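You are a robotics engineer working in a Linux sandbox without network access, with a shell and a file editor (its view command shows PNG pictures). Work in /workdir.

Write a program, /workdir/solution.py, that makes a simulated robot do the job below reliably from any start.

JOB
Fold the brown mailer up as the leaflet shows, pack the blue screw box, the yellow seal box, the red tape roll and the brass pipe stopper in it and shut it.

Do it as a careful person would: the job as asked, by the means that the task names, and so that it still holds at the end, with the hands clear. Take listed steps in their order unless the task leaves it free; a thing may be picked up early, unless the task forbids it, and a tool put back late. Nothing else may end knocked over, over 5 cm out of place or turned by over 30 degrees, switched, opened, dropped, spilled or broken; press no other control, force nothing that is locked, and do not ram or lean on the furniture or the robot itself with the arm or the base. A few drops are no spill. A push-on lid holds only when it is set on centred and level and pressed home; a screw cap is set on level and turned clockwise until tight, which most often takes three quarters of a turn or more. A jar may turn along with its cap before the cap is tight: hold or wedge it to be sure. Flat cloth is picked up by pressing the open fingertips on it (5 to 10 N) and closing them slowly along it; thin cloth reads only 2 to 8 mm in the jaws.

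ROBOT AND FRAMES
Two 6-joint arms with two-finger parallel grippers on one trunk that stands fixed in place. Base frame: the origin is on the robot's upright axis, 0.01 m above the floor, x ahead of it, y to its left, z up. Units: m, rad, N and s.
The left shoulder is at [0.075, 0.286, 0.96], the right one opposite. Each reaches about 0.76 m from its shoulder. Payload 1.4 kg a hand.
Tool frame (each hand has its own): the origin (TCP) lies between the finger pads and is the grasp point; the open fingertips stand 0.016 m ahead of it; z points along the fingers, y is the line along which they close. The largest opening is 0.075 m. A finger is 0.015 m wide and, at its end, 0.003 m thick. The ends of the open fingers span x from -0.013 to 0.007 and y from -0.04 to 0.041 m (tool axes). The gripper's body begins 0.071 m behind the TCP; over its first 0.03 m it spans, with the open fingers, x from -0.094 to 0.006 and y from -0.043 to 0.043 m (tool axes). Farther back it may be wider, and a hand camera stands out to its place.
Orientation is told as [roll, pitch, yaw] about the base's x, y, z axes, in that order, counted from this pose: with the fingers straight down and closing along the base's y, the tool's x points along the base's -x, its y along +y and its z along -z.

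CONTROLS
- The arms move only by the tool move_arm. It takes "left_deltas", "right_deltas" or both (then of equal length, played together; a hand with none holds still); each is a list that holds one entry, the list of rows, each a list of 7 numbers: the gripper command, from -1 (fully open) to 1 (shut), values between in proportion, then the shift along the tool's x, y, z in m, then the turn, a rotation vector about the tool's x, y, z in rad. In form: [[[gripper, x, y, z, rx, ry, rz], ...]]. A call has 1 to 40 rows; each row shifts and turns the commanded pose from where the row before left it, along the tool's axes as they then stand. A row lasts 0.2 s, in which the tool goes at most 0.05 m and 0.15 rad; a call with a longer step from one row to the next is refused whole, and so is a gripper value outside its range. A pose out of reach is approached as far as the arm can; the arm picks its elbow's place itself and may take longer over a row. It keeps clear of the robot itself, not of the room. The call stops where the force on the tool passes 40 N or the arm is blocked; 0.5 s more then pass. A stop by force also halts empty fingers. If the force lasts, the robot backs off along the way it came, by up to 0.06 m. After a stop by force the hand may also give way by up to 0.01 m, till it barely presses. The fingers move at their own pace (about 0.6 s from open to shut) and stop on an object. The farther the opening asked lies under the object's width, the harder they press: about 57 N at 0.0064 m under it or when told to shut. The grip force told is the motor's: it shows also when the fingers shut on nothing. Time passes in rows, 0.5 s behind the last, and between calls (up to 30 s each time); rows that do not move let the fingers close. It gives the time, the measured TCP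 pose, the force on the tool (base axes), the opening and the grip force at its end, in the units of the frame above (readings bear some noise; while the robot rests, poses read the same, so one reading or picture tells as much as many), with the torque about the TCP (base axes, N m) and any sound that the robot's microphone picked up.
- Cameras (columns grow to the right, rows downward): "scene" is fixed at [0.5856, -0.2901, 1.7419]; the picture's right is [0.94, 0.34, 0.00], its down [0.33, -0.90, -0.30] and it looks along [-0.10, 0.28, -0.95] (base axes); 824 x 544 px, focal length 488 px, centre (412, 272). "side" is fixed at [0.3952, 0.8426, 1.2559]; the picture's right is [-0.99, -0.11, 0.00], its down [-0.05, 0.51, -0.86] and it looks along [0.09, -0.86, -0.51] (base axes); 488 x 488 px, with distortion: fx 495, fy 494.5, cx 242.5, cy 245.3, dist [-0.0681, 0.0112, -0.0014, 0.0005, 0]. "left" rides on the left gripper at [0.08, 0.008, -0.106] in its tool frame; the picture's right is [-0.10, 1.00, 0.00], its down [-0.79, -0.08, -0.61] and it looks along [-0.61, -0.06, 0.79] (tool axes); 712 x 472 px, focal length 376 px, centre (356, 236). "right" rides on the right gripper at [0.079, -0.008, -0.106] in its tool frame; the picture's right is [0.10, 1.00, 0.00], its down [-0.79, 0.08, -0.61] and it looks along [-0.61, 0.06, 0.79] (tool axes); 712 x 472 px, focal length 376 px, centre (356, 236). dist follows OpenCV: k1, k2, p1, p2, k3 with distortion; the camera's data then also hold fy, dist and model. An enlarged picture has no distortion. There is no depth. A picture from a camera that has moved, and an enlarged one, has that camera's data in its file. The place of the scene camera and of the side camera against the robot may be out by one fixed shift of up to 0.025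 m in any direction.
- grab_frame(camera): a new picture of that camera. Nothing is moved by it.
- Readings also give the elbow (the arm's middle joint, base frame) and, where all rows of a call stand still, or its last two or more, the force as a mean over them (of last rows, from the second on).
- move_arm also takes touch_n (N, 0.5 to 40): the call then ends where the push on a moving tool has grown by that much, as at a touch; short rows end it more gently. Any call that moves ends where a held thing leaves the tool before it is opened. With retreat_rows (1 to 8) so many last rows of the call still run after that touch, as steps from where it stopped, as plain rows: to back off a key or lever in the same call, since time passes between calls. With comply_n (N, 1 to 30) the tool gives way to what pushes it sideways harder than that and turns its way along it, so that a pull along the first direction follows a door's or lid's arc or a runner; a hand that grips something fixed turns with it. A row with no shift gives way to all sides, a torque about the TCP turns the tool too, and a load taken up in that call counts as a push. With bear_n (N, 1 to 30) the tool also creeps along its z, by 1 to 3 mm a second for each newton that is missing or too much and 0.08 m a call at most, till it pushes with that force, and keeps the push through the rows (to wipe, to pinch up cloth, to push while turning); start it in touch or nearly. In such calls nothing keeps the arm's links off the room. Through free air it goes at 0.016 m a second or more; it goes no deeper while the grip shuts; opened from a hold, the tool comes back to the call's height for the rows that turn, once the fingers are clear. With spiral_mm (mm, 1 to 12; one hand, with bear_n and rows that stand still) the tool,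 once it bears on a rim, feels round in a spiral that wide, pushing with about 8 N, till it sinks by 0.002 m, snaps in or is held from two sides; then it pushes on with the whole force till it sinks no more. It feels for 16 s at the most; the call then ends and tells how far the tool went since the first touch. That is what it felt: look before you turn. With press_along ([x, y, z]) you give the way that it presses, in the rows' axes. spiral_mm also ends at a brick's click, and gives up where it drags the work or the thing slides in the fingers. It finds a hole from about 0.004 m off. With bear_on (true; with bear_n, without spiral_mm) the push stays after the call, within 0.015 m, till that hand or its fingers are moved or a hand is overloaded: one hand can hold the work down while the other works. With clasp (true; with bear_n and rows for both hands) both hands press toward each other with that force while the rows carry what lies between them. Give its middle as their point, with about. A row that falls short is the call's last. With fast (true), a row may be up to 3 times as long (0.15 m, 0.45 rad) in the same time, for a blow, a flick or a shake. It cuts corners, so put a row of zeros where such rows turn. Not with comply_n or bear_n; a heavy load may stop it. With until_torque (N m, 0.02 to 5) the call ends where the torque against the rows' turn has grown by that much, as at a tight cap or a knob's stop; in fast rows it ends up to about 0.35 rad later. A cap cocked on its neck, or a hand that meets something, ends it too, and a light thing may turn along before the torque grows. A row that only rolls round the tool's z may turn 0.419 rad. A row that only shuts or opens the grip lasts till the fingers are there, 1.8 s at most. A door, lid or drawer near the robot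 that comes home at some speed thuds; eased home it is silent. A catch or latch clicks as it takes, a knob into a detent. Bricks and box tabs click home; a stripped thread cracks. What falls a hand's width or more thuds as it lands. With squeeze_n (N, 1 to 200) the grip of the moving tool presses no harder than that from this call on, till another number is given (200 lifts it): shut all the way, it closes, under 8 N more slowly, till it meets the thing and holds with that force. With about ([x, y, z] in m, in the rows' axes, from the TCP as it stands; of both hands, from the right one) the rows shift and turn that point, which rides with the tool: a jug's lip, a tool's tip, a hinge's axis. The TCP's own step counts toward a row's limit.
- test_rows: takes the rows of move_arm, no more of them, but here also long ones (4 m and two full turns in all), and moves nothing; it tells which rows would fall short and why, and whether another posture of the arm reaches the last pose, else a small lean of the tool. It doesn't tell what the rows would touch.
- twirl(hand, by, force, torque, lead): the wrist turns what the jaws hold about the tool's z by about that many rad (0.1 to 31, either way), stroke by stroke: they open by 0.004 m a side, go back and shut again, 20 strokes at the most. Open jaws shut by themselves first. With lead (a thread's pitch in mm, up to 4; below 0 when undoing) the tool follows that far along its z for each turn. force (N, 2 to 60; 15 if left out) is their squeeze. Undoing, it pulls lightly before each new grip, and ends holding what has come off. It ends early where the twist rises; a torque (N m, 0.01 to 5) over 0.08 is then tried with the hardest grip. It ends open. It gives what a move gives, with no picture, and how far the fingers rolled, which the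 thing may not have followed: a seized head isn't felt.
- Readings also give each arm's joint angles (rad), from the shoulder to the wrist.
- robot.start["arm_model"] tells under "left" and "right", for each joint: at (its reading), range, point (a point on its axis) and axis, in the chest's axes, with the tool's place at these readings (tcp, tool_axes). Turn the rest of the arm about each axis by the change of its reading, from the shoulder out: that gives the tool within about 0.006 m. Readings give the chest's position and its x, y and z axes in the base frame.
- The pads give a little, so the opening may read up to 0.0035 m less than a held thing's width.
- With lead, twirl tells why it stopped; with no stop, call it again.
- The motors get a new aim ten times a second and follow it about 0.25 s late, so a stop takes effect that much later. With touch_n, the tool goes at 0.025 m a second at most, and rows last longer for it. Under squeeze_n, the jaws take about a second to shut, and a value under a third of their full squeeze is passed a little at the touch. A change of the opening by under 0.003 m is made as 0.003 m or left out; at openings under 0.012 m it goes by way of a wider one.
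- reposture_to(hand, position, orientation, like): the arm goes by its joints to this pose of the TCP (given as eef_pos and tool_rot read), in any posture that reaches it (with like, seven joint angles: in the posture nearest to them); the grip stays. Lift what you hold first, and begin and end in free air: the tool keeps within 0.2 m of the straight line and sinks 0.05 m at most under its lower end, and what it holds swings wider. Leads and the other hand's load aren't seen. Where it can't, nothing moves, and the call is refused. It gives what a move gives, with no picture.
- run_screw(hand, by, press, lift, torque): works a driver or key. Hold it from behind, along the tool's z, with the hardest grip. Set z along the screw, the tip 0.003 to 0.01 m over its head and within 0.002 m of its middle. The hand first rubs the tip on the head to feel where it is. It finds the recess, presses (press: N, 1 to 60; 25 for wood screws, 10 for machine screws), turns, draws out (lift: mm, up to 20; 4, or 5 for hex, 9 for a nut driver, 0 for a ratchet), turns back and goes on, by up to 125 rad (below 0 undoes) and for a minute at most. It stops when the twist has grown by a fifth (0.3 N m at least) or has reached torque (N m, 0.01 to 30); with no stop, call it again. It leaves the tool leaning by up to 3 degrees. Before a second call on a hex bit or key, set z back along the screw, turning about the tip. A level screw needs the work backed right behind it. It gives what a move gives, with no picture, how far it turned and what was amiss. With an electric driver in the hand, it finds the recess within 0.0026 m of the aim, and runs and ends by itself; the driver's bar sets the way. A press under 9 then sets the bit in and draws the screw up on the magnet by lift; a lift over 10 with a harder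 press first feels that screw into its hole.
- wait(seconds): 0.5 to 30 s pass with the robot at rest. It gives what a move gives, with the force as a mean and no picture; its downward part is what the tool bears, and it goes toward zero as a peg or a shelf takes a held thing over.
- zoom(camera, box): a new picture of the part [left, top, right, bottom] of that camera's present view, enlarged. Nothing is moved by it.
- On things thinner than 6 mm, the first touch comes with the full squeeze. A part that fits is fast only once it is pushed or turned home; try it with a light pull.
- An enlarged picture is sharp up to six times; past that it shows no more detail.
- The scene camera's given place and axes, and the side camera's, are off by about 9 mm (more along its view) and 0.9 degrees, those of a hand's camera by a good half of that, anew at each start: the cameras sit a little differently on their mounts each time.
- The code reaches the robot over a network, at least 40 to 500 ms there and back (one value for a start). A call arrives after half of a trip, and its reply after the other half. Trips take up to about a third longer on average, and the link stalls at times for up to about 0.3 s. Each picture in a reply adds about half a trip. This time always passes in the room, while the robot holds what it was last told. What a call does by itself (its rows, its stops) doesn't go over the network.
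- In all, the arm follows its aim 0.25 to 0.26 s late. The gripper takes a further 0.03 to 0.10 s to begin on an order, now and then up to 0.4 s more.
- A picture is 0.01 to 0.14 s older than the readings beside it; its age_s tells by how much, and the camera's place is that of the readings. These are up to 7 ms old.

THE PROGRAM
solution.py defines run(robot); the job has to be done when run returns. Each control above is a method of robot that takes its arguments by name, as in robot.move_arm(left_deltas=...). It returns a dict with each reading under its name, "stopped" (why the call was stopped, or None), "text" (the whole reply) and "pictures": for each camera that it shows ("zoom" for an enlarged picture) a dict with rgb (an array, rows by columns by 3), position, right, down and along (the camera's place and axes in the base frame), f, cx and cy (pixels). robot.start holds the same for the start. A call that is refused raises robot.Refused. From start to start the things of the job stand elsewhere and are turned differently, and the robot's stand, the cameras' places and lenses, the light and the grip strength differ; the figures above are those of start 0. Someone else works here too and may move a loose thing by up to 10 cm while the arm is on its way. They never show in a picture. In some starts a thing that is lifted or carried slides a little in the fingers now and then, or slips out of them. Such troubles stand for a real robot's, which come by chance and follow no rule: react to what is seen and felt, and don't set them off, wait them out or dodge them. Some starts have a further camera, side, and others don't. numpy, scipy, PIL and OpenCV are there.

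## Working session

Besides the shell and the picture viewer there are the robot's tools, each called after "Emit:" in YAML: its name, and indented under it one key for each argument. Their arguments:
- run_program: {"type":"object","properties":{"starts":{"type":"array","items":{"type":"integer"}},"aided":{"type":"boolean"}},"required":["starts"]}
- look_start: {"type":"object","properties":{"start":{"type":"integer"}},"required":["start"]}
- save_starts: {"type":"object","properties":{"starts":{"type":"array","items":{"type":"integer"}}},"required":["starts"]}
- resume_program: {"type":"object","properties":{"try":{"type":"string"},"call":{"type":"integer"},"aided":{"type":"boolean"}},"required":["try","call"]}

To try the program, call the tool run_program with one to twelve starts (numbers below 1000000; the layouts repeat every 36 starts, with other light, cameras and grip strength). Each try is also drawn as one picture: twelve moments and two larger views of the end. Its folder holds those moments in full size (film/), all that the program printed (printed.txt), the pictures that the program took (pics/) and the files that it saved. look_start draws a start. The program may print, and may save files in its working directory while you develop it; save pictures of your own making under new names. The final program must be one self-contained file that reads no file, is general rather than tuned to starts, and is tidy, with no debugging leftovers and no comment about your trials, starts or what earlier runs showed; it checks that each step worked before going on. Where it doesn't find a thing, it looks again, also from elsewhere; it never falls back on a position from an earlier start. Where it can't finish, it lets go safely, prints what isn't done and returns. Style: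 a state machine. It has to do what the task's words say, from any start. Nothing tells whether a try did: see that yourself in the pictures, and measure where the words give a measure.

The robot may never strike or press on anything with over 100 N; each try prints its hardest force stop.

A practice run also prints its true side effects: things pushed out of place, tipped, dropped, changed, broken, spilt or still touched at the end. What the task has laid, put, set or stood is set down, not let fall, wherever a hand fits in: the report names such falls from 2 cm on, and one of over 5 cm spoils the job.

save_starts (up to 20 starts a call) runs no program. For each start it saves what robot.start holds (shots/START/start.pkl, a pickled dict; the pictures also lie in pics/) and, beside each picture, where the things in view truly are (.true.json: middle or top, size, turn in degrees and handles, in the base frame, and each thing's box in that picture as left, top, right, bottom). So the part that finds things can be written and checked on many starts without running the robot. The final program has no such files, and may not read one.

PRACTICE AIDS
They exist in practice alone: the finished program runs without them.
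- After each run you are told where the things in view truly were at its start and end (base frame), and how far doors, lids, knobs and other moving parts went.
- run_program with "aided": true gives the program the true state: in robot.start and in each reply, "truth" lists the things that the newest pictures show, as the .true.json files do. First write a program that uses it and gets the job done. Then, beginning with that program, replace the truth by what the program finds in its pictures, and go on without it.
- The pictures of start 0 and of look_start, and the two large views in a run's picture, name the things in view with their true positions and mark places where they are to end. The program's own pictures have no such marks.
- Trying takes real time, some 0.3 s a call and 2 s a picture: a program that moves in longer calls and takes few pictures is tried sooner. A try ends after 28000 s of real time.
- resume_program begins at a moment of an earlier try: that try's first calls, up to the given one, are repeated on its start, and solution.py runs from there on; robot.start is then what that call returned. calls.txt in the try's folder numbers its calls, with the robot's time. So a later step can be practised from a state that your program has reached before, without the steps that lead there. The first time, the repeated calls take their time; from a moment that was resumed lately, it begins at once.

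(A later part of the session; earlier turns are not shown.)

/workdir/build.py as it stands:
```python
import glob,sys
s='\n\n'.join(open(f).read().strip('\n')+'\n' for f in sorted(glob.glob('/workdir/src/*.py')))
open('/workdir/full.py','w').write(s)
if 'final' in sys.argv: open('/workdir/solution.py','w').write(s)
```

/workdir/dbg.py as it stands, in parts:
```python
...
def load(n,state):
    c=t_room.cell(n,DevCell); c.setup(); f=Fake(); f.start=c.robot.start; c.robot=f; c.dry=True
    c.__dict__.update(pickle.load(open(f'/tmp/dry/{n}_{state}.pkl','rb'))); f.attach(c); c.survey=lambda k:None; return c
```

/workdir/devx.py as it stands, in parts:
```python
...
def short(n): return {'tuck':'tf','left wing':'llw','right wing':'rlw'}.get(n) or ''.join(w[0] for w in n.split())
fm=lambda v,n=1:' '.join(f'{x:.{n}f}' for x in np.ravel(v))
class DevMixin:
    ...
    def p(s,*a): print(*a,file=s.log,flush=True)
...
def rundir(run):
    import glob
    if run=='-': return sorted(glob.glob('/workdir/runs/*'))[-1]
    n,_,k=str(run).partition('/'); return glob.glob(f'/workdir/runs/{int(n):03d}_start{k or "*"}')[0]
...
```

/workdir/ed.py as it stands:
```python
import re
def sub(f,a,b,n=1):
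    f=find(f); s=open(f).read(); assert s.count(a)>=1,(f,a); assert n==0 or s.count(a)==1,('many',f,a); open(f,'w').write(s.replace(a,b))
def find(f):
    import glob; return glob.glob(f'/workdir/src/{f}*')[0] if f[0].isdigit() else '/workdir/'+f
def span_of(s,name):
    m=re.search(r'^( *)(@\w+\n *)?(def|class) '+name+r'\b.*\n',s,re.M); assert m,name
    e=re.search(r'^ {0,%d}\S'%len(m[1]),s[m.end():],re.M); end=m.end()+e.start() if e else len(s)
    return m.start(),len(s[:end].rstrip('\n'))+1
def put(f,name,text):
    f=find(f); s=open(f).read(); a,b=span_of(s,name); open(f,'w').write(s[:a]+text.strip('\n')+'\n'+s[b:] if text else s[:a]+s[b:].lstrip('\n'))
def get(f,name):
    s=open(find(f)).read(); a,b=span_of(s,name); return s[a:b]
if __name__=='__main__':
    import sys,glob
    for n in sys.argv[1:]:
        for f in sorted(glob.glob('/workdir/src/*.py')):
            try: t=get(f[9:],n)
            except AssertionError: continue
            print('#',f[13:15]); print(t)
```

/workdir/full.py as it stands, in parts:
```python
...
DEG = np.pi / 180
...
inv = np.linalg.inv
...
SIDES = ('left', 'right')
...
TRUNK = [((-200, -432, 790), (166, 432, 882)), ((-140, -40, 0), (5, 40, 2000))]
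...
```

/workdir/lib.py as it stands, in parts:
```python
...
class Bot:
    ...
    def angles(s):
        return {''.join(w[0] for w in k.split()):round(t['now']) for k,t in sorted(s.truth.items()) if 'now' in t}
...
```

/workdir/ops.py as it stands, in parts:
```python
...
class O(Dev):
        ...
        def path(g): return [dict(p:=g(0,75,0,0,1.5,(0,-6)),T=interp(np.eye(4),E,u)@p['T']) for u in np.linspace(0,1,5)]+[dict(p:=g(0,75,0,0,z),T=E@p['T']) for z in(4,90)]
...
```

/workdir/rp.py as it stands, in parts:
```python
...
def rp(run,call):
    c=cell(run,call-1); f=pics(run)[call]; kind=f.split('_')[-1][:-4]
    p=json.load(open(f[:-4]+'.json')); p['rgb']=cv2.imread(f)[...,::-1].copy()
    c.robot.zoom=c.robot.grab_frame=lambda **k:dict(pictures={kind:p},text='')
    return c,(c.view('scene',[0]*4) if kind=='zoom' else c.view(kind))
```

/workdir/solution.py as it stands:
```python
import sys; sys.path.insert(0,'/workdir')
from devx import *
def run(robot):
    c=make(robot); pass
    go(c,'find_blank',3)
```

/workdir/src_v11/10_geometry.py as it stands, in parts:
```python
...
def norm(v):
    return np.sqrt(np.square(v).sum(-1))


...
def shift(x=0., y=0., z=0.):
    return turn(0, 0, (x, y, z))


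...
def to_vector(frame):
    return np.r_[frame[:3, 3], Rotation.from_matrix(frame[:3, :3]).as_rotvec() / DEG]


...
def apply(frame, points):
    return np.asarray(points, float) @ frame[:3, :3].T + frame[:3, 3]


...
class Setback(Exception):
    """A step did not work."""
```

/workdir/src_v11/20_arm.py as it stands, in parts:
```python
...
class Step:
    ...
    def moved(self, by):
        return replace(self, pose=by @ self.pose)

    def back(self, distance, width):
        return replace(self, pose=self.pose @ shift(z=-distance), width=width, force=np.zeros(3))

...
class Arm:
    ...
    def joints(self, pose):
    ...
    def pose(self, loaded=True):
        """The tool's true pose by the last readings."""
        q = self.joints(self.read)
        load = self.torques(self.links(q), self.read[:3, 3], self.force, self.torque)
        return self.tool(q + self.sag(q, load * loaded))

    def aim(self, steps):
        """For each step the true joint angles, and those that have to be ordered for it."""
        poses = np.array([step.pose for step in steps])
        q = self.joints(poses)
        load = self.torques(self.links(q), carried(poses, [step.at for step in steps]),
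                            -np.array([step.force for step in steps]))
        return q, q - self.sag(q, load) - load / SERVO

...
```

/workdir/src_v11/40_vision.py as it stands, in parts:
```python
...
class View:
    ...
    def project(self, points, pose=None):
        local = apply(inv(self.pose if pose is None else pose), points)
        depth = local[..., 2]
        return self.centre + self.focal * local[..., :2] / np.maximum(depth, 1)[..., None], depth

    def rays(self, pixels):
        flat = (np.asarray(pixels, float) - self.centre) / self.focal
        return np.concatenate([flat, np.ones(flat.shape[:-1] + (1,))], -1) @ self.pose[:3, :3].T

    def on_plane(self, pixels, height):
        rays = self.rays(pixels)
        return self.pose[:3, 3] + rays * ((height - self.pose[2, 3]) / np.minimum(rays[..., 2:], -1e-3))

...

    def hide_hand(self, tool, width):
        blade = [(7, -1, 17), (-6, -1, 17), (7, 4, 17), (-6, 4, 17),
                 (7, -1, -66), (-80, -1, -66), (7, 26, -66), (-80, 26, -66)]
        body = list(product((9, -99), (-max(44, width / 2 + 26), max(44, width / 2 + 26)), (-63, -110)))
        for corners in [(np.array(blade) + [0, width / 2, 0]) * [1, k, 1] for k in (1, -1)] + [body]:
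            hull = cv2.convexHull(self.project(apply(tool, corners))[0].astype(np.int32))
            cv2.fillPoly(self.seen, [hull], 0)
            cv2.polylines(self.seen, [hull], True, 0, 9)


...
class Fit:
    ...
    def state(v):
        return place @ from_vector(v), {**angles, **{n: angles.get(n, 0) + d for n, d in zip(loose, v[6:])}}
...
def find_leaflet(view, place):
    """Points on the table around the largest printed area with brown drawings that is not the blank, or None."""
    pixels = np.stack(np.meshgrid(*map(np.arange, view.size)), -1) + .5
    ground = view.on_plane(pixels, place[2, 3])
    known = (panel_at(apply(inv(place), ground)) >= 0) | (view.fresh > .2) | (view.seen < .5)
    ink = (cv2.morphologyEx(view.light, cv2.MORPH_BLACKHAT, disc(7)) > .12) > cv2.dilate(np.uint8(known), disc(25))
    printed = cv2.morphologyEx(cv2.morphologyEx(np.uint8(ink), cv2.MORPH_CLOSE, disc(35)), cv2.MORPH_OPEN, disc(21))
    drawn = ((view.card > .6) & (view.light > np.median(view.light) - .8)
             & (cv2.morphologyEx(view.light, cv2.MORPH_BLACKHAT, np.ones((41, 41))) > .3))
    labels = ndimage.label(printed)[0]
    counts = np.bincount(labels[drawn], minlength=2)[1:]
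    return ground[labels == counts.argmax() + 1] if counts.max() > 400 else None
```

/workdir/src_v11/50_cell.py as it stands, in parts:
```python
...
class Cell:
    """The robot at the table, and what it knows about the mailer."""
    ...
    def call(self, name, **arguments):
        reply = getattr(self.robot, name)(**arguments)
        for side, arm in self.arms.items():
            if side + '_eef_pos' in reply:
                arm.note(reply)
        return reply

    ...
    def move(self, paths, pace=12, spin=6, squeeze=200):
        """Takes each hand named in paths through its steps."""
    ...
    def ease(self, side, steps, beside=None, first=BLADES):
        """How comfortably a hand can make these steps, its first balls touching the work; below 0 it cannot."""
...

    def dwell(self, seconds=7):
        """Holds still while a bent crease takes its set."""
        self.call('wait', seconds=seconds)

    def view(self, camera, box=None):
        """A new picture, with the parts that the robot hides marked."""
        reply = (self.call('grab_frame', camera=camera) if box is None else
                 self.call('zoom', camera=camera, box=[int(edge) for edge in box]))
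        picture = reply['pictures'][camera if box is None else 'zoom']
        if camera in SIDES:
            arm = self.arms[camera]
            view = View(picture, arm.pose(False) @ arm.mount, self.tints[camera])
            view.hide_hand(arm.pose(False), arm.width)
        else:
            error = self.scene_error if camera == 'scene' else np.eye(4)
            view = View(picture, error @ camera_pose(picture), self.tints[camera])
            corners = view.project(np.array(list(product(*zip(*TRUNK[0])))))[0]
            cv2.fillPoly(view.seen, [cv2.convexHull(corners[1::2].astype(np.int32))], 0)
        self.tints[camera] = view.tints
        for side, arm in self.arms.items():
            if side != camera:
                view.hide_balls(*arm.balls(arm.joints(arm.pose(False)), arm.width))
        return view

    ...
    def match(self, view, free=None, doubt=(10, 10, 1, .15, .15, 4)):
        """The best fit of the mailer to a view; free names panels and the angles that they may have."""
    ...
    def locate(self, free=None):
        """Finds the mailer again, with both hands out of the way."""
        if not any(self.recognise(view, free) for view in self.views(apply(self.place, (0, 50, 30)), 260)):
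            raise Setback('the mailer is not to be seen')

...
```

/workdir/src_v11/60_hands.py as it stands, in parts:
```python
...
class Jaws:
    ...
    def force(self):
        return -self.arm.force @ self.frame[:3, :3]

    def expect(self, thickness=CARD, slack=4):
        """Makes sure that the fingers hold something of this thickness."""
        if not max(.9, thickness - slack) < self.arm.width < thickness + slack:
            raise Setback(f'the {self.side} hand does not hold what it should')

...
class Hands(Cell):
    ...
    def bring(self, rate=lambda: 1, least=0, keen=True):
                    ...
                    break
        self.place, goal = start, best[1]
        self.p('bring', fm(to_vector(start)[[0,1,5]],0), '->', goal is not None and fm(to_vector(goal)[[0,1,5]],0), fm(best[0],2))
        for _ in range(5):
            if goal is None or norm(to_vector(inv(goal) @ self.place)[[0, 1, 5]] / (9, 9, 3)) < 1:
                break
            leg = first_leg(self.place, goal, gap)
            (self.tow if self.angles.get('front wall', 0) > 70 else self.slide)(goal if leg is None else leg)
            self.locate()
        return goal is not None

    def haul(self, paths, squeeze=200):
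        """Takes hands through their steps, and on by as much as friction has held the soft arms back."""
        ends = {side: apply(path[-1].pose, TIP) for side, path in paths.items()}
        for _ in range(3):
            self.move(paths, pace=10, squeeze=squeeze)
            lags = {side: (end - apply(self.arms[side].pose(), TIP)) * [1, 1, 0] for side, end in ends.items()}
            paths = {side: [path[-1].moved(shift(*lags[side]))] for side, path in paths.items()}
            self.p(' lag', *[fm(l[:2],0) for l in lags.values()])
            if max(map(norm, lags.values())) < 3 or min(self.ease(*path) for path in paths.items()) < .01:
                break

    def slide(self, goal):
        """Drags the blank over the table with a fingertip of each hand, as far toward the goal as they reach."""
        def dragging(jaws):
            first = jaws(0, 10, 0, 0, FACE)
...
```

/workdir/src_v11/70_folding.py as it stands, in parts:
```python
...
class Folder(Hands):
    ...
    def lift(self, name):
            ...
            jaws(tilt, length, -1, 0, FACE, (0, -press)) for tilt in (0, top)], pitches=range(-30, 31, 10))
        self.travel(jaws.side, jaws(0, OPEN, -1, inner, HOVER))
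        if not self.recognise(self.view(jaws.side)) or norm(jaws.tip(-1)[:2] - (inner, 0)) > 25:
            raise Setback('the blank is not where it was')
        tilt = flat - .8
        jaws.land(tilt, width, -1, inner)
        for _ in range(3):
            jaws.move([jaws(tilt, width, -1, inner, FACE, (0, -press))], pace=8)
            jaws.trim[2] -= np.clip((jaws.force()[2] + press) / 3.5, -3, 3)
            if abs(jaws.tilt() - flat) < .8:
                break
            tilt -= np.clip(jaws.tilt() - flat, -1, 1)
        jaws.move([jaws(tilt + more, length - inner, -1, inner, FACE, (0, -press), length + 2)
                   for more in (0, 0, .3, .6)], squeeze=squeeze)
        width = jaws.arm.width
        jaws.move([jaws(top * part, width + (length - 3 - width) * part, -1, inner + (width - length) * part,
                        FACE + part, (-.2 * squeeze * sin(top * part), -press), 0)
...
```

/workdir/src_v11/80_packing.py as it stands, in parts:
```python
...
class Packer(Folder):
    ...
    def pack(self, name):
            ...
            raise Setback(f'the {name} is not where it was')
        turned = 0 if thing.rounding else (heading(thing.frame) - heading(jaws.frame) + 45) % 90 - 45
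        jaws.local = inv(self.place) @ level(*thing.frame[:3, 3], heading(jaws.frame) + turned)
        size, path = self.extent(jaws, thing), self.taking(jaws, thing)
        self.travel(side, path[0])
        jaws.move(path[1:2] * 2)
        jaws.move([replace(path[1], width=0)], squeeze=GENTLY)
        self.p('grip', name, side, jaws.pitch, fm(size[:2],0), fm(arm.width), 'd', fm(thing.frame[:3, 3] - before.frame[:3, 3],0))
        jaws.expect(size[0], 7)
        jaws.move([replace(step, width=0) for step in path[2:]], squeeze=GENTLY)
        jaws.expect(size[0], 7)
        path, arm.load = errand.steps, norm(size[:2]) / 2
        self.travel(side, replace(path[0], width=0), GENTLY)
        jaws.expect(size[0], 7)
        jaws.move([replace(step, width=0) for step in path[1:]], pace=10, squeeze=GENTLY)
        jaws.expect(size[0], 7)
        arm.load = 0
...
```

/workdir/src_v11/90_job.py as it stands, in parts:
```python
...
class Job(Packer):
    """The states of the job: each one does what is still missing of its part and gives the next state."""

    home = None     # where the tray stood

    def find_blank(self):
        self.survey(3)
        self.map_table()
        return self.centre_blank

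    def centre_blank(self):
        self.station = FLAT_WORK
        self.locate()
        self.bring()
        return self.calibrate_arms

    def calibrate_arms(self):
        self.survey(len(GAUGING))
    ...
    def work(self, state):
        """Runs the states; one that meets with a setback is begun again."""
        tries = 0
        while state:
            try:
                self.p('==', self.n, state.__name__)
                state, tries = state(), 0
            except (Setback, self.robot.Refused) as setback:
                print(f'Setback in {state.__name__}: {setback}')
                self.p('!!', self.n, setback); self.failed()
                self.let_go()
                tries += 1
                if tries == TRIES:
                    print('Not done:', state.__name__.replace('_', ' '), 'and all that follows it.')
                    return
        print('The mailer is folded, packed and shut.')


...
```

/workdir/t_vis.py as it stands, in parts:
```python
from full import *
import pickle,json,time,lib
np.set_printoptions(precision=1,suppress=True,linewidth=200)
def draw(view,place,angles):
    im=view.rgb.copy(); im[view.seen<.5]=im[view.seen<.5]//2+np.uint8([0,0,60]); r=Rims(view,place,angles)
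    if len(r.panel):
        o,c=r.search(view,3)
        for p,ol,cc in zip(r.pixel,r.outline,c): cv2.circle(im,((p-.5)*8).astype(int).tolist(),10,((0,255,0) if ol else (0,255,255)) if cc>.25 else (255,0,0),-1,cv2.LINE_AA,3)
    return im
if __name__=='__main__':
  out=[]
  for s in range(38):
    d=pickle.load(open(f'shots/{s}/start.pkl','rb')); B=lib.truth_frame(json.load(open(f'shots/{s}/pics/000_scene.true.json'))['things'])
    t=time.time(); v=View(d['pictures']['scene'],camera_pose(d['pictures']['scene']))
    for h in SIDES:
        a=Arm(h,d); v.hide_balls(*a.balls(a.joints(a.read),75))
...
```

```bash
cd /workdir && sed -n 14,70p runs/093_start41/log.txt | cut -c1-170; python3 - <<'E'
import sys; sys.path.insert(0,'/workdir')
from devx import *
for d,ks in (('runs/093_start41',list(range(83,91))+list(range(96,104))+list(range(110,117))),('runs/093_start48',range(143,151))):
    st=pickle.load(open(d+'/st.pkl','rb')); calls=open(d+'/calls.txt').read().split('\n')
    for k in ks:
        s=pickle.loads(st[k]); a=s['arms']['left']; e=to_vector(inv(a.order)@a.read)
        print(calls[k-1][:28],fm([norm(e[3:]),norm(e[:3])]),'F',fm(a.force,0),'w',fm(a.width),'q',fm(a.joints(a.read)/DEG,0),'tip',fm(apply(inv(s['place'])@a.pose(),a.tip),0))
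E
```

```text
V4 c40 0.97/492 d -0 0 0 -0 | 
V5 c68 0.96/493 d 3 -0 1 1 | 
survey [6, 6] 0.1 332 94 759 -52 0.5 0.2 0.5 | 0.4 0.9 0.5 |
choose left 1 0 0 0 0 ease 0.54
choose right 1 0 0 0 0 ease 0.27
== 79 lift_edges
V6 c80 0.93/498 d 0 0 -0 -0 | 
choose left 1 30 -165 0 0 ease 0.13
V7 c82 0.88/121 d -3 -1 -2 -1 | 
V8 c91 0.90/160 d -3 7 -1 -2 liw=7/56 | liw5
V9 c93 0.93/501 d 3 -0 2 0 | liw5
choose left 1 30 -165 0 0 ease 0.18
V10 c95 0.89/121 d -3 -1 -1 -1 | liw5
  c102 STOP stopped (left hand): the arm was blocked; the commanded pose is now the measured one
  c103 !! left hand out of reach, approached as far as the arm can: row 18 (row 18: joint 4 at its end (1 is at the shoulder); short by 0.011 m and 0.035 rad)
!! 103 a pose was out of reach
   at lift_edges stand lift _told move move move send send
S11 c104 failed liw21 @8 -9 1 y-2 t0
  lee 0.00 -0.11 -0.24 room 24.0 q -6 17 114 102 84 29
== 106 lift_edges
V12 c107 0.84/461 d 4 0 1 0 | liw21
choose left 1 30 -165 0 0 ease 0.18
V13 c109 0.50/69 d -3 -1 -1 -1 | liw21
  c115 STOP stopped (left hand): the arm was blocked; the commanded pose is now the measured one
  c116 !! left hand out of reach, approached as far as the arm can: row 13 (row 13: joint 4 at its end (1 is at the shoulder); short by 0.003 m and 0.017 rad)
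!! 116 a pose was out of reach
   at lift_edges stand lift _told move move move send send
S14 c117 failed liw31 @1 -11 0 y-1 t0
  lee -0.00 -0.09 -0.21 room 11.9 q 0 23 116 100 92 39
== 119 lift_edges
V15 c120 0.84/458 d -2 -1 1 0 | liw31
choose left 1 30 -165 0 0 ease 0.18
V16 c122 0.51/69 d -3 -1 -1 -1 | liw31
V17 c130 0.54/97 d 4 11 -1 4 liw=-1/1 | liw71
V18 c132 0.82/446 d 3 -1 3 0 | liw71
choose left 1 30 -165 0 0 ease 0.18
V19 c134 0.46/62 d -3 -1 -1 -1 | liw71
!! 134 the blank is not where it was
   at lift_edges stand lift
S20 c135 failed liw71 @4 -10 -1 y-2 t0
83 221.5 s move_arm 0.5 1.0 F 1 -1 0 w 75.0 q -6 32 132 43 74 27 tip -195 -1 8
84 223.7 s move_arm 5.5 20.5 F 6 2 15 w 74.7 q -6 34 131 42 74 28 tip -195 1 3
85 225.5 s move_arm 15.7 61.5 F 2 -3 27 w 74.5 q -6 33 131 42 75 29 tip -195 -2 4
86 226.3 s move_arm 15.5 61.1 F 5 -4 27 w 74.5 q -7 33 132 41 75 29 tip -195 -1 4
87 227.7 s move_arm 15.1 60.3 F -2 3 24 w 67.8 q -6 33 131 42 75 28 tip -197 -2 4
88 231.5 s move_arm 20.1 86.2 F -0 -0 22 w 35.8 q 11 50 106 71 91 63 tip -175 -1 19
89 239.1 s wait 16.9 71.9 F -2 -2 18 w 0.0 q 11 50 105 68 89 64 tip -163 3 6
90 242.8 s move_arm 0.5 0.8 F 0 0 0 w 74.8 q -4 20 127 60 75 30 tip -193 -0 75
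96 253.2 s move_arm 0.3 1.6 F -1 -1 1 w 74.8 q -7 34 128 46 75 24 tip -194 -2 8
97 255.4 s move_arm 5.3 20.8 F 5 -0 15 w 74.4 q -7 35 128 45 76 26 tip -195 -1 3
98 257.2 s move_arm 15.8 63.7 F 3 -3 28 w 74.5 q -7 35 128 44 76 27 tip -194 -3 4
99 258.0 s move_arm 15.4 63.1 F 6 -4 28 w 74.1 q -7 34 128 43 76 27 tip -194 -1 4
100 259.4 s move_arm 15.4 62.3 F -2 0 20 w 70.2 q -7 34 128 44 76 27 tip -195 -2 4
101 262.6 s move_arm 22.2 95.5 F -0 1 29 w 65.1 q 10 51 103 75 94 60 tip -184 -2 29
102 263.3 s wait 25.1 106.8 F -0 -0 0 w 59.8 q 10 51 103 77 93 59 tip -184 -3 30
103 267.5 s move_arm 0.0 0.0 F 0 -0 -0 w 75.0 q -4 32 113 88 82 30 tip -218 -21 133
110 280.1 s move_arm 0.4 2.0 F -0 0 1 w 75.0 q -6 34 127 46 75 24 tip -193 -0 9
111 282.3 s move_arm 5.1 19.9 F 2 -2 10 w 74.7 q -6 35 127 45 75 26 tip -193 -1 2
112 284.1 s move_arm 15.3 62.3 F 1 -4 26 w 74.5 q -6 35 127 44 76 27 tip -193 -1 3
113 285.5 s move_arm 15.3 62.1 F -3 1 22 w 66.9 q -6 35 127 44 76 27 tip -193 -1 3
114 288.7 s move_arm 22.0 96.5 F -6 4 23 w 56.9 q 11 51 102 75 95 61 tip -185 0 27
115 289.4 s wait 26.1 113.4 F 0 0 -1 w 50.8 q 11 51 102 79 95 60 tip -187 -2 33
116 292.6 s move_arm 0.0 0.0 F -0 -0 0 w 67.5 q 2 39 112 88 91 40 tip -231 -25 112
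143 398.3 s grab_frame 0.2 3.1 F -1 -1 -0 w 74.7 q 36 56 57 63 99 -104 tip 119 79 61
144 400.3 s move_arm 0.2 2.4 F -1 1 0 w 67.9 q 36 63 56 59 100 -105 tip 116 81 6
145 402.2 s move_arm 2.8 14.9 F -1 0 12 w 67.4 q 36 64 56 59 100 -104 tip 119 83 2
146 403.5 s move_arm 7.1 33.4 F -4 4 25 w 67.4 q 36 64 57 58 99 -103 tip 118 82 2
147 405.1 s move_arm 7.4 32.7 F 0 -1 24 w 56.6 q 36 62 61 56 99 -104 tip 117 81 2
148 408.5 s move_arm 23.1 108.7 F 7 -4 18 w 47.6 q 30 38 130 -37 84 -103 tip 105 79 25
149 416.1 s wait 23.1 108.5 F 4 -4 19 w 47.6 q 30 38 130 -37 84 -103 tip 105 78 25
150 421.3 s move_arm 0.3 3.0 F -3 1 -0 w 74.7 q 36 55 56 65 99 -105 tip 118 81 73
```

```bash
cd /workdir && for r in 093_start48 093_start53; do sed -n '/== .* lift_edges/,/== .* stand_flaps/p' runs/$r/log.txt | grep -v "^V.* | *$" | grep "choose\|=.*/" | cut -c1-110; grep survey runs/$r/log.txt; done; cat dbg.py; cat plan36.py; ./p36 | head -50
```

```text
choose left 1 20 -165 0 0 ease 0.25
V9 c113 0.91/134 d -0 1 1 0 liw=23/56 | liw23
choose right -1 20 165 0 0 ease 0.57
V12 c125 0.85/210 d 1 0 1 0 riw=24/50 | liw23 riw24
choose left 1 -30 -90 80 0 ease 0.17
V15 c138 0.91/190 d -0 -0 -0 -0 lbe=22/36 | lbe21 liw23
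choose left 1 10 90 80 0 ease 0.23
V18 c151 0.76/182 d -4 -2 -0 -1 rbe=20/29 | rbe21 riw24
choose left -1 0 -30 -56 0 ease 0.26
V21 c164 0.95/147 d 1 1 1 -0 fw=24/52 | fw25 lbe22 liw23
survey [3, 3] 0.1 322 59 761 -17 0.2 0.2 0.3 | 0.6 0.7 0.4 |
survey [8, 8] 0.0 375 105 760 -49 0.4 0.5 0.3 | 0.7 0.8 0.9 |
choose left 1 20 -165 0 0 ease 0.20
V10 c112 0.93/126 d -1 1 1 0 liw=24/56 | liw23
choose right -1 10 165 0 0 ease 0.29
V13 c124 0.92/177 d 1 -1 -1 0 riw=21/35 | liw23 riw22
choose left 1 -20 -90 80 0 ease 0.11
V16 c136 0.90/197 d 1 0 -0 0 lbe=22/45 | lbe22 liw23
choose left -1 10 90 80 0 ease 0.34
V19 c148 0.97/177 d -7 -7 -0 -1 rbe=3/45 | rbe3 riw22
choose left -1 0 90 80 0 ease 0.20
V22 c160 0.98/182 d -4 -1 0 1 rbe=28/44 | rbe27 riw22
choose left -1 0 30 -56 0 ease 0.29
V25 c172 0.96/153 d -0 -1 0 -0 fw=23/31 | fw23 rbe27 riw21
survey [3, 3] 0.1 401 38 744 -80 0.6 0.5 0.2 | 0.5 1.1 0.4 |
survey [7, 6] 0.0 369 115 743 -51 0.7 0.3 0.4 | 0.8 0.7 0.7 |
import sys; sys.path.insert(0,'/workdir')
from dry import *
import t_room,io
def load(n,state):
    c=t_room.cell(n,DevCell); c.setup(); f=Fake(); f.start=c.robot.start; c.robot=f; c.dry=True
    c.__dict__.update(pickle.load(open(f'/tmp/dry/{n}_{state}.pkl','rb'))); f.attach(c); c.survey=lambda k:None; return c
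"""offline feasibility of the whole job: plan36.py "starts" [first state] [last state] [v]"""
import sys; sys.path.insert(0,'/workdir')
from dry import *
import t_room,io,traceback
from multiprocessing import Pool
ROOMS=pickle.load(open('/workdir/rooms.pkl','rb'))
def one(n):
    t=time.time(); c=t_room.cell(n,DevCell); c.setup(); f=Fake(); f.start=c.robot.start; c.robot=f; c.dry=True
    T=t_room.truth(n); tray,c.leaflet,pts=ROOMS[n]; c.things={TRAY:tray}; c.lean=unit(pts.mean(0)-c.place[:3,3])/2; c.table=fence(np.r_[apply(c.place,EDGE_POINT),tray.outline(),pts])
    for k in GOODS: c.things[k]=Lying(level(*np.array(T[k]['centre'][:2])*1000,c.height+2.6,T[k]['yaw']),np.array(KINDS[k].size,float),KINDS[k].rounding)
    r=np.random.default_rng(n+int(os.environ.get('SEED',0)))
    for a in c.arms.values(): a.offset=r.normal(0,1.8,6).clip(-4,4)*DEG
    first=sys.argv[2] if len(sys.argv)>2 else 'centre_blank'; last=sys.argv[3] if len(sys.argv)>3 else ''
    if first!='centre_blank':
        try: c.__dict__.update(pickle.load(open(f'/tmp/dry/{n}_{first}.pkl','rb')))
        except FileNotFoundError: return f'{n}: no state'
    f.attach(c); c.log=io.StringIO(); c.survey=lambda k:None; state=getattr(c,first); res='ok'
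    try:
        while state:
            pickle.dump({k:v for k,v in c.__dict__.items() if k not in('robot','log','survey')},open(f'/tmp/dry/{n}_{state.__name__}.pkl','wb'))
            if state.__name__==last: break
            c.p('==',state.__name__); state=state()
    except Setback as e: res=f'FAIL {state.__name__}/{[x.name for x in traceback.extract_tb(e.__traceback__)][2:]}: {e}'
    L=c.log.getvalue(); open(f'/tmp/dry/{n}.log','w').write(L)
    if 'v' in sys.argv: print(L)
    out=[]
    for l in L.split('\n'):
        w=l.split()
        if l.startswith('=='): st=''.join(x[0] for x in w[1].split('_'))
        if l.startswith('bring') and w[1:4]!=w[5:8]: out.append(st+':'+','.join(w[5:8]))
        if l.startswith('tray'): out.append('T'+','.join(w[4:7])[:-3])
    return f'{n}: {res} {time.time()-t:.0f}s '+' '.join(out)
if __name__=='__main__':
    with Pool(2) as p:
        for r in p.imap(one,eval(sys.argv[1])): print(r,flush=True)
5: ok 78s cb:295,62,-50 le:295,62,-74 le:295,62,-50 sf:315,142,-20 sf:285,46,-68 cbw:315,62,-32 tfe:425,100,-84 frw:370,50,-80 sb:360,34,-98
1: ok 87s cb:295,78,-44 le:315,46,-62 le:305,126,-26 sf:285,94,-74 sf:325,78,-26 sf:305,62,-56 cbw:315,46,-44 tfe:425,100,-84 T537,-170,ri T577,-154,ri sb:360,50,-98
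16: ok 48s cb:375,94,-56 tfe:425,100,-84 X bt:325,252,-39 T495,65,ri T665,-47,ri frw:380,82,-74 sb:390,82,-98
28: ok 68s cb:325,110,-56 sf:315,174,-32 tfe:425,116,-84 X bt:345,268,-51 T509,94,l T619,-34,l frw:380,82,-80 sb:380,82,-98
```

```bash
cd /workdir && cat rp.py && python3 - <<'E'
from ed import *
sub('40','''    def hide_hand(self''','''    def hide_box(self, corners):
        ends = (np.array(corners) - self.pose[:3, 3])[:, None, None] / self.rays(self.pixels())
        self.seen[np.maximum(ends.min(0).max(-1), 0) < ends.max(0).min(-1)] = 0

    def hide_hand(self''')
sub('40','''    def rays(self, pixels):''','''    def pixels(self):
        return np.stack(np.meshgrid(*map(np.arange, self.size)), -1) + .5

    def rays(self, pixels):''')
sub('40','''    pixels = np.stack(np.meshgrid(*map(np.arange, view.size)), -1) + .5
    ground = view.on_plane(pixels, place[2, 3])''','''    ground = view.on_plane(view.pixels(), place[2, 3])''')
sub('50','''            corners = view.project(np.array(list(product(*zip(*TRUNK[0])))))[0]
            cv2.fillPoly(view.seen, [cv2.convexHull(corners[1::2].astype(np.int32))], 0)
        self.tints[camera] = view.tints
''','''        self.tints[camera] = view.tints
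        view.hide_box(TRUNK[0])
''')
E
python3 build.py; cat > /tmp/t1.py <<'E'
import sys; sys.path.insert(0,'/workdir')
from rp import *
import re
for run in ('93/41','93/48','93/53'):
    d=rundir(run); calls=open(d+'/calls.txt').read().split('\n')
    for l in open(d+'/log.txt'):
        m=re.match(r'V\d+ c(\d+) .*\| (.*)',l)
        if m and 85<int(m[1])<215 and 'zoom' in calls[int(m[1])-1]:
            c,v=rp(run,int(m[1])); out=[]
            for n in ('left inner wall','right inner wall','left back ear','right back ear','front wall'):
                a=dict(c.angles); c.angles={**a,n:0}
                f=Cell.match(c,v,{n:range(0,112,4)}); c.angles=a; out.append(f'{short(n)}{f.angles[n]:.0f}')
            print(run,m[1],*out,'|',m[2])
E
python3 /tmp/t1.py
```

```text
"""c,v=rp(run,call): the cell just before a picture call of a run, and that view; c.tr = truth"""
import sys; sys.path.insert(0,'/workdir')
from devx import *
import glob
from model import sheet
def pics(run):
    d=rundir(run); calls=[int(l.split()[0]) for l in open(d+'/calls.txt') if l.split()[-1] in('zoom','grab_frame')]
    fs=sorted(glob.glob(d+'/pics/*.png'),key=lambda f:int(os.path.basename(f).split('_')[0]))
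    return dict(zip(calls[::-1],fs[::-1]))
def cell(run,call):
    d=rundir(run); R=type('R',(),dict(Refused=KeyError))(); R.start=pickle.load(open(d+'/start.pkl','rb'))
    c=DevCell(R); c.__dict__.update(pickle.loads(pickle.load(open(d+'/st.pkl','rb'))[call])); c.log=sys.stdout; c.n=call; c.truth={}; c.npic=0; c.dry=True
    c.save=c.shot=lambda *a:None
    return c
def rp(run,call):
    c=cell(run,call-1); f=pics(run)[call]; kind=f.split('_')[-1][:-4]
    p=json.load(open(f[:-4]+'.json')); p['rgb']=cv2.imread(f)[...,::-1].copy()
    c.robot.zoom=c.robot.grab_frame=lambda **k:dict(pictures={kind:p},text='')
    return c,(c.view('scene',[0]*4) if kind=='zoom' else c.view(kind))
93/41 93 liw4 riw0 lbe-0 rbe0 fw0 | liw5
93/41 107 liw21 riw0 lbe-0 rbe-0 fw0 | liw21
93/41 120 liw31 riw0 lbe-1 rbe-0 fw0 | liw31
93/41 132 liw71 riw0 lbe-1 rbe-0 fw1 | liw71
93/48 91 liw1 riw-1 lbe0 rbe1 fw-0 | 
93/48 103 liw0 riw-1 lbe0 rbe1 fw-1 | 
93/48 115 liw24 riw-1 lbe0 rbe1 fw-1 | liw23
93/48 127 liw25 riw24 lbe0 rbe1 fw-1 | liw23
93/48 140 liw25 riw24 lbe22 rbe1 fw-1 | lbe21 liw23
93/48 154 liw25 riw24 lbe22 rbe21 fw-1 | lbe22 liw23
93/48 166 liw25 riw24 lbe22 rbe21 fw24 | fw25 lbe22 liw23
93/48 177 liw24 riw24 lbe98 rbe21 fw24 | lbe99 liw23
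93/48 188 liw24 riw23 lbe98 rbe72 fw24 | fw25 lbe99 liw23
93/48 199 liw24 riw24 lbe98 rbe72 fw90 | fw87 lbe99 lfe-11 liw23
93/48 210 liw24 riw24 lbe98 rbe72 fw91 | fw88 lbe98 lfe-12 liw23
93/53 90 liw1 riw0 lbe0 rbe1 fw0 | 
93/53 102 liw0 riw-1 lbe0 rbe1 fw-0 | 
93/53 114 liw30 riw-1 lbe0 rbe1 fw-0 | liw23
93/53 126 liw28 riw21 lbe0 rbe1 fw-1 | liw23
93/53 138 liw29 riw20 lbe22 rbe1 fw-0 | lbe22 liw23
93/53 150 liw32 riw21 lbe25 rbe3 fw-1 | lbe22 liw23
93/53 162 liw23 riw21 lbe24 rbe27 fw-0 | lbe22 liw23
93/53 174 liw25 riw21 lbe29 rbe27 fw20 | fw23 lbe22 liw23
93/53 185 liw33 riw20 lbe97 rbe27 fw20 | fw23 lbe98 liw23
93/53 196 liw29 riw20 lbe96 rbe79 fw21 | fw23 lbe97 liw23
93/53 210 liw21 riw21 lbe96 rbe82 fw20 | lbe97 liw23
```

```bash
cd /workdir && sed -n 1,30p runs/093_start53/log.txt | cut -c1-200; grep -h "lag\|^slide\|^tow\|^tray" runs/093_start48/log.txt runs/093_start41/log.txt | cut -c1-120;  python3 - <<'E'
import sys; sys.path.insert(0,'/workdir')
from devx import *
for d,ks in (('runs/093_start53',list(range(43,48))),):
    st=pickle.load(open(d+'/st.pkl','rb')); calls=open(d+'/calls.txt').read().split('\n')
    for k in ks:
      for h in SIDES:
        s=pickle.loads(st[k]); a=s['arms'][h]; e=to_vector(inv(a.order)@a.read)
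        print(calls[k-1][:28],h,fm([norm(e[3:]),norm(e[:3])]),'F',fm(a.force,0),'w',fm(a.width),'q',fm(a.joints(a.read)/DEG,0),'tip',fm(apply(a.pose(),a.tip),0))
E
```

```text
== 0 find_blank
V0 c4 0.98/553 d 3 2 5 2 | 
V1 c20 0.97/548 d 4 0 11 1 | 
survey [3, 3] 0.1 401 38 744 -80 0.6 0.5 0.2 | 0.5 1.1 0.4 |
== 23 centre_blank
V2 c24 0.98/553 d 0 0 0 0 | 
bring 401 38 -80 -> 375 110 -50 1.00
slide 1 0.25 (array([-60., 175.]), -15) (array([ 55., -90.]), -15)
 lag -10 6 4 0
 lag -3 -2 1 -3
 lag -1 -4 -0 -1
V3 c38 0.97/546 d 12 3 0 -7 | 
slide 1 0.33 (array([-130.,    0.]), 15) (array([195.,   0.]), -15)
 lag -25 -0 11 20
 lag -13 2 9 11
  c47 STOP stopped in row 2 (left hand): the force on the tool passed its limit at 41 N (the readings are from after the 
!! 47 stopped in row 2 (left hand): the force on the tool passed its limit at 41 N (the readings are from after the stop); the commanded pose is now the measured one
   at centre_blank bring slide haul move move send send
S4 c49 failed  @-17 -4 -0 y7 t0
  c54 travel err -1.1 -0.7 0.9 -0.7 -1.2 -0.0
  c55 travel err -0.3 -6.2 23.2 1.3 1.8 0.4
== 55 centre_blank
V5 c56 0.98/552 d -18 -3 0 5 | 
bring 373 115 -52 -> 375 110 -50 1.00
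== 56 calibrate_arms
V6 c58 0.98/554 d 0 -0 0 0 | 
  c59 travel err 4.1 -2.4 4.1 0.9 1.1 -0.2
  c61 travel err 4.0 4.1 4.1 -0.6 1.3 0.0
  c76 travel err -2.1 -1.4 -3.1 0.1 -0.1 0.7
  c78 travel err 0.6 -3.8 -2.8 0.3 0.1 0.3
slide 1 0.27 (array([-60., 175.]), 0) (array([ 55., -90.]), -15)
 lag 15 -1 1 18
 lag -1 0 2 9
 lag -3 -0 3 10
slide 1 0.30 (array([-60., 175.]), -15) (array([195.,   0.]), -15)
 lag 49 -5 -6 -13
 lag 1 1 -1 4
 lag -1 3 1 5
tow 1 left 0 0.50
 lag -3 0
tow 1 left 0 0.58
 lag -2 0
tray 634 -162 -> 514 -130 right 0 0.28
 lag -7 -1
 lag -2 -1
tray 514 -130 -> 634 -162 right 0 0.28
 lag 4 -3
 lag -5 -2
 lag -2 2
tow 1 left 0 0.47
 lag -0 -0
slide 1 0.31 (array([-60., 175.]), -15) (array([195.,   0.]), -15)
 lag -4 14 38 25
 lag -2 -4 16 8
 lag 2 -9 8 4
43 131.2 s move_arm left 2.5 11.3 F -0 0 8 w 9.4 q 19 42 105 49 90 -4 tip 316 210 746
43 131.2 s move_arm right 0.5 1.0 F -1 -0 1 w 9.4 q 30 56 70 39 89 2 tip 491 -60 753
44 133.1 s move_arm left 2.5 11.2 F 1 2 8 w 9.4 q 19 42 105 49 90 -4 tip 317 212 745
44 133.1 s move_arm right 1.5 9.3 F -1 -0 7 w 9.4 q 30 57 70 38 89 1 tip 490 -61 744
45 135.8 s move_arm left 5.1 21.7 F 11 2 26 w 9.0 q 20 39 111 43 92 -3 tip 316 210 744
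45 135.8 s move_arm right 7.3 32.2 F -3 -9 22 w 9.0 q 32 61 62 45 92 2 tip 490 -60 744
46 137.1 s move_arm left 7.1 30.0 F 14 2 33 w 8.6 q 22 35 118 38 92 -1 tip 304 208 743
46 137.1 s move_arm right 9.7 43.0 F -4 -11 22 w 8.6 q 33 66 51 52 93 2 tip 492 -50 744
47 138.2 s move_arm left 0.0 0.0 F 4 0 16 w 9.0 q 22 33 119 37 93 -1 tip 299 209 745
47 138.2 s move_arm right 0.0 0.0 F 1 -0 6 w 9.4 q 33 68 47 58 94 2 tip 489 -50 745
```

```bash
cd /workdir && python3 - <<'E'
from ed import *
sub('20','''        return q, q - self.sag(q, load) - load / SERVO''','''        load /= np.maximum(1, abs(load / SERVO).max(-1, keepdims=True) / STRAIN)
        return q, q - self.sag(q, load) - load / SERVO''')
sub('20','''FLEX = ''','''STRAIN = .31        # rad; a joint that gives way much farther counts as blocked
STIFFNESS = 3.5     # N / mm of a hand that presses straight down
FLEX = ''')
sub('70','(jaws.force()[2] + press) / 3.5','(jaws.force()[2] + press) / STIFFNESS')
put('60','haul','''
    def haul(self, paths, squeeze=200):
        """Takes hands through their steps, and on by as much as friction has held the soft arms back."""
        def onward(side, step):
            return [step.moved(shift(*lags[side], (self.arms[side].force + step.force)[2] / STIFFNESS))]
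        ends = {side: apply(path[-1].pose, TIP) for side, path in paths.items()}
        for _ in range(3):
            self.move(paths, pace=10, squeeze=squeeze)
            lags = {side: (end - apply(self.arms[side].pose(), TIP))[:2] for side, end in ends.items()}
            paths = {side: onward(side, path[-1]) for side, path in paths.items()}
            self.p(' lag', *[fm([*l,self.arms[s].force[2]],0)+' |' for s,l in lags.items()])
            if max(map(norm, lags.values())) < 3 or min(self.ease(*path) for path in paths.items()) < .01:
                break
''')
put('50','dwell','''
    def dwell(self, seconds=7):
        """Holds still while a bent crease takes its set."""
        if trouble := self.call('wait', seconds=seconds)['stopped']:
            for arm in self.arms.values():
                arm.order = arm.read
            raise Setback(trouble)
''')
sub('80','jaws.expect(size[0], 7)','jaws.expect(size[0], 9)',0)
sub('90','''            self.locate()
            if self.angles.get(name, 0) < RAISED:''','''            self.review({name: range(0, 112, 4)})
            if self.angles.get(name, 0) < RAISED:''')
sub('90','''    home = None     # where the tray stood
''','''    home = None     # where the tray stood
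    tries = 0       # of the present state that have failed

    def review(self, folds):
        """Finds the mailer, and after a setback these folds too."""
        self.locate(folds if self.tries else None)
''')
sub('90','''        tries = 0
        while state:''','''        while state:''')
sub('90','state, tries = state(), 0','state, self.tries = state(), 0')
sub('90','''                tries += 1
                if tries == TRIES''','''                self.tries += 1
                if self.tries == TRIES''')
E
./fr 4; grep -n "wait" dry.py
```

```text
19:    def wait(s,**k): return s.move_arm()
```

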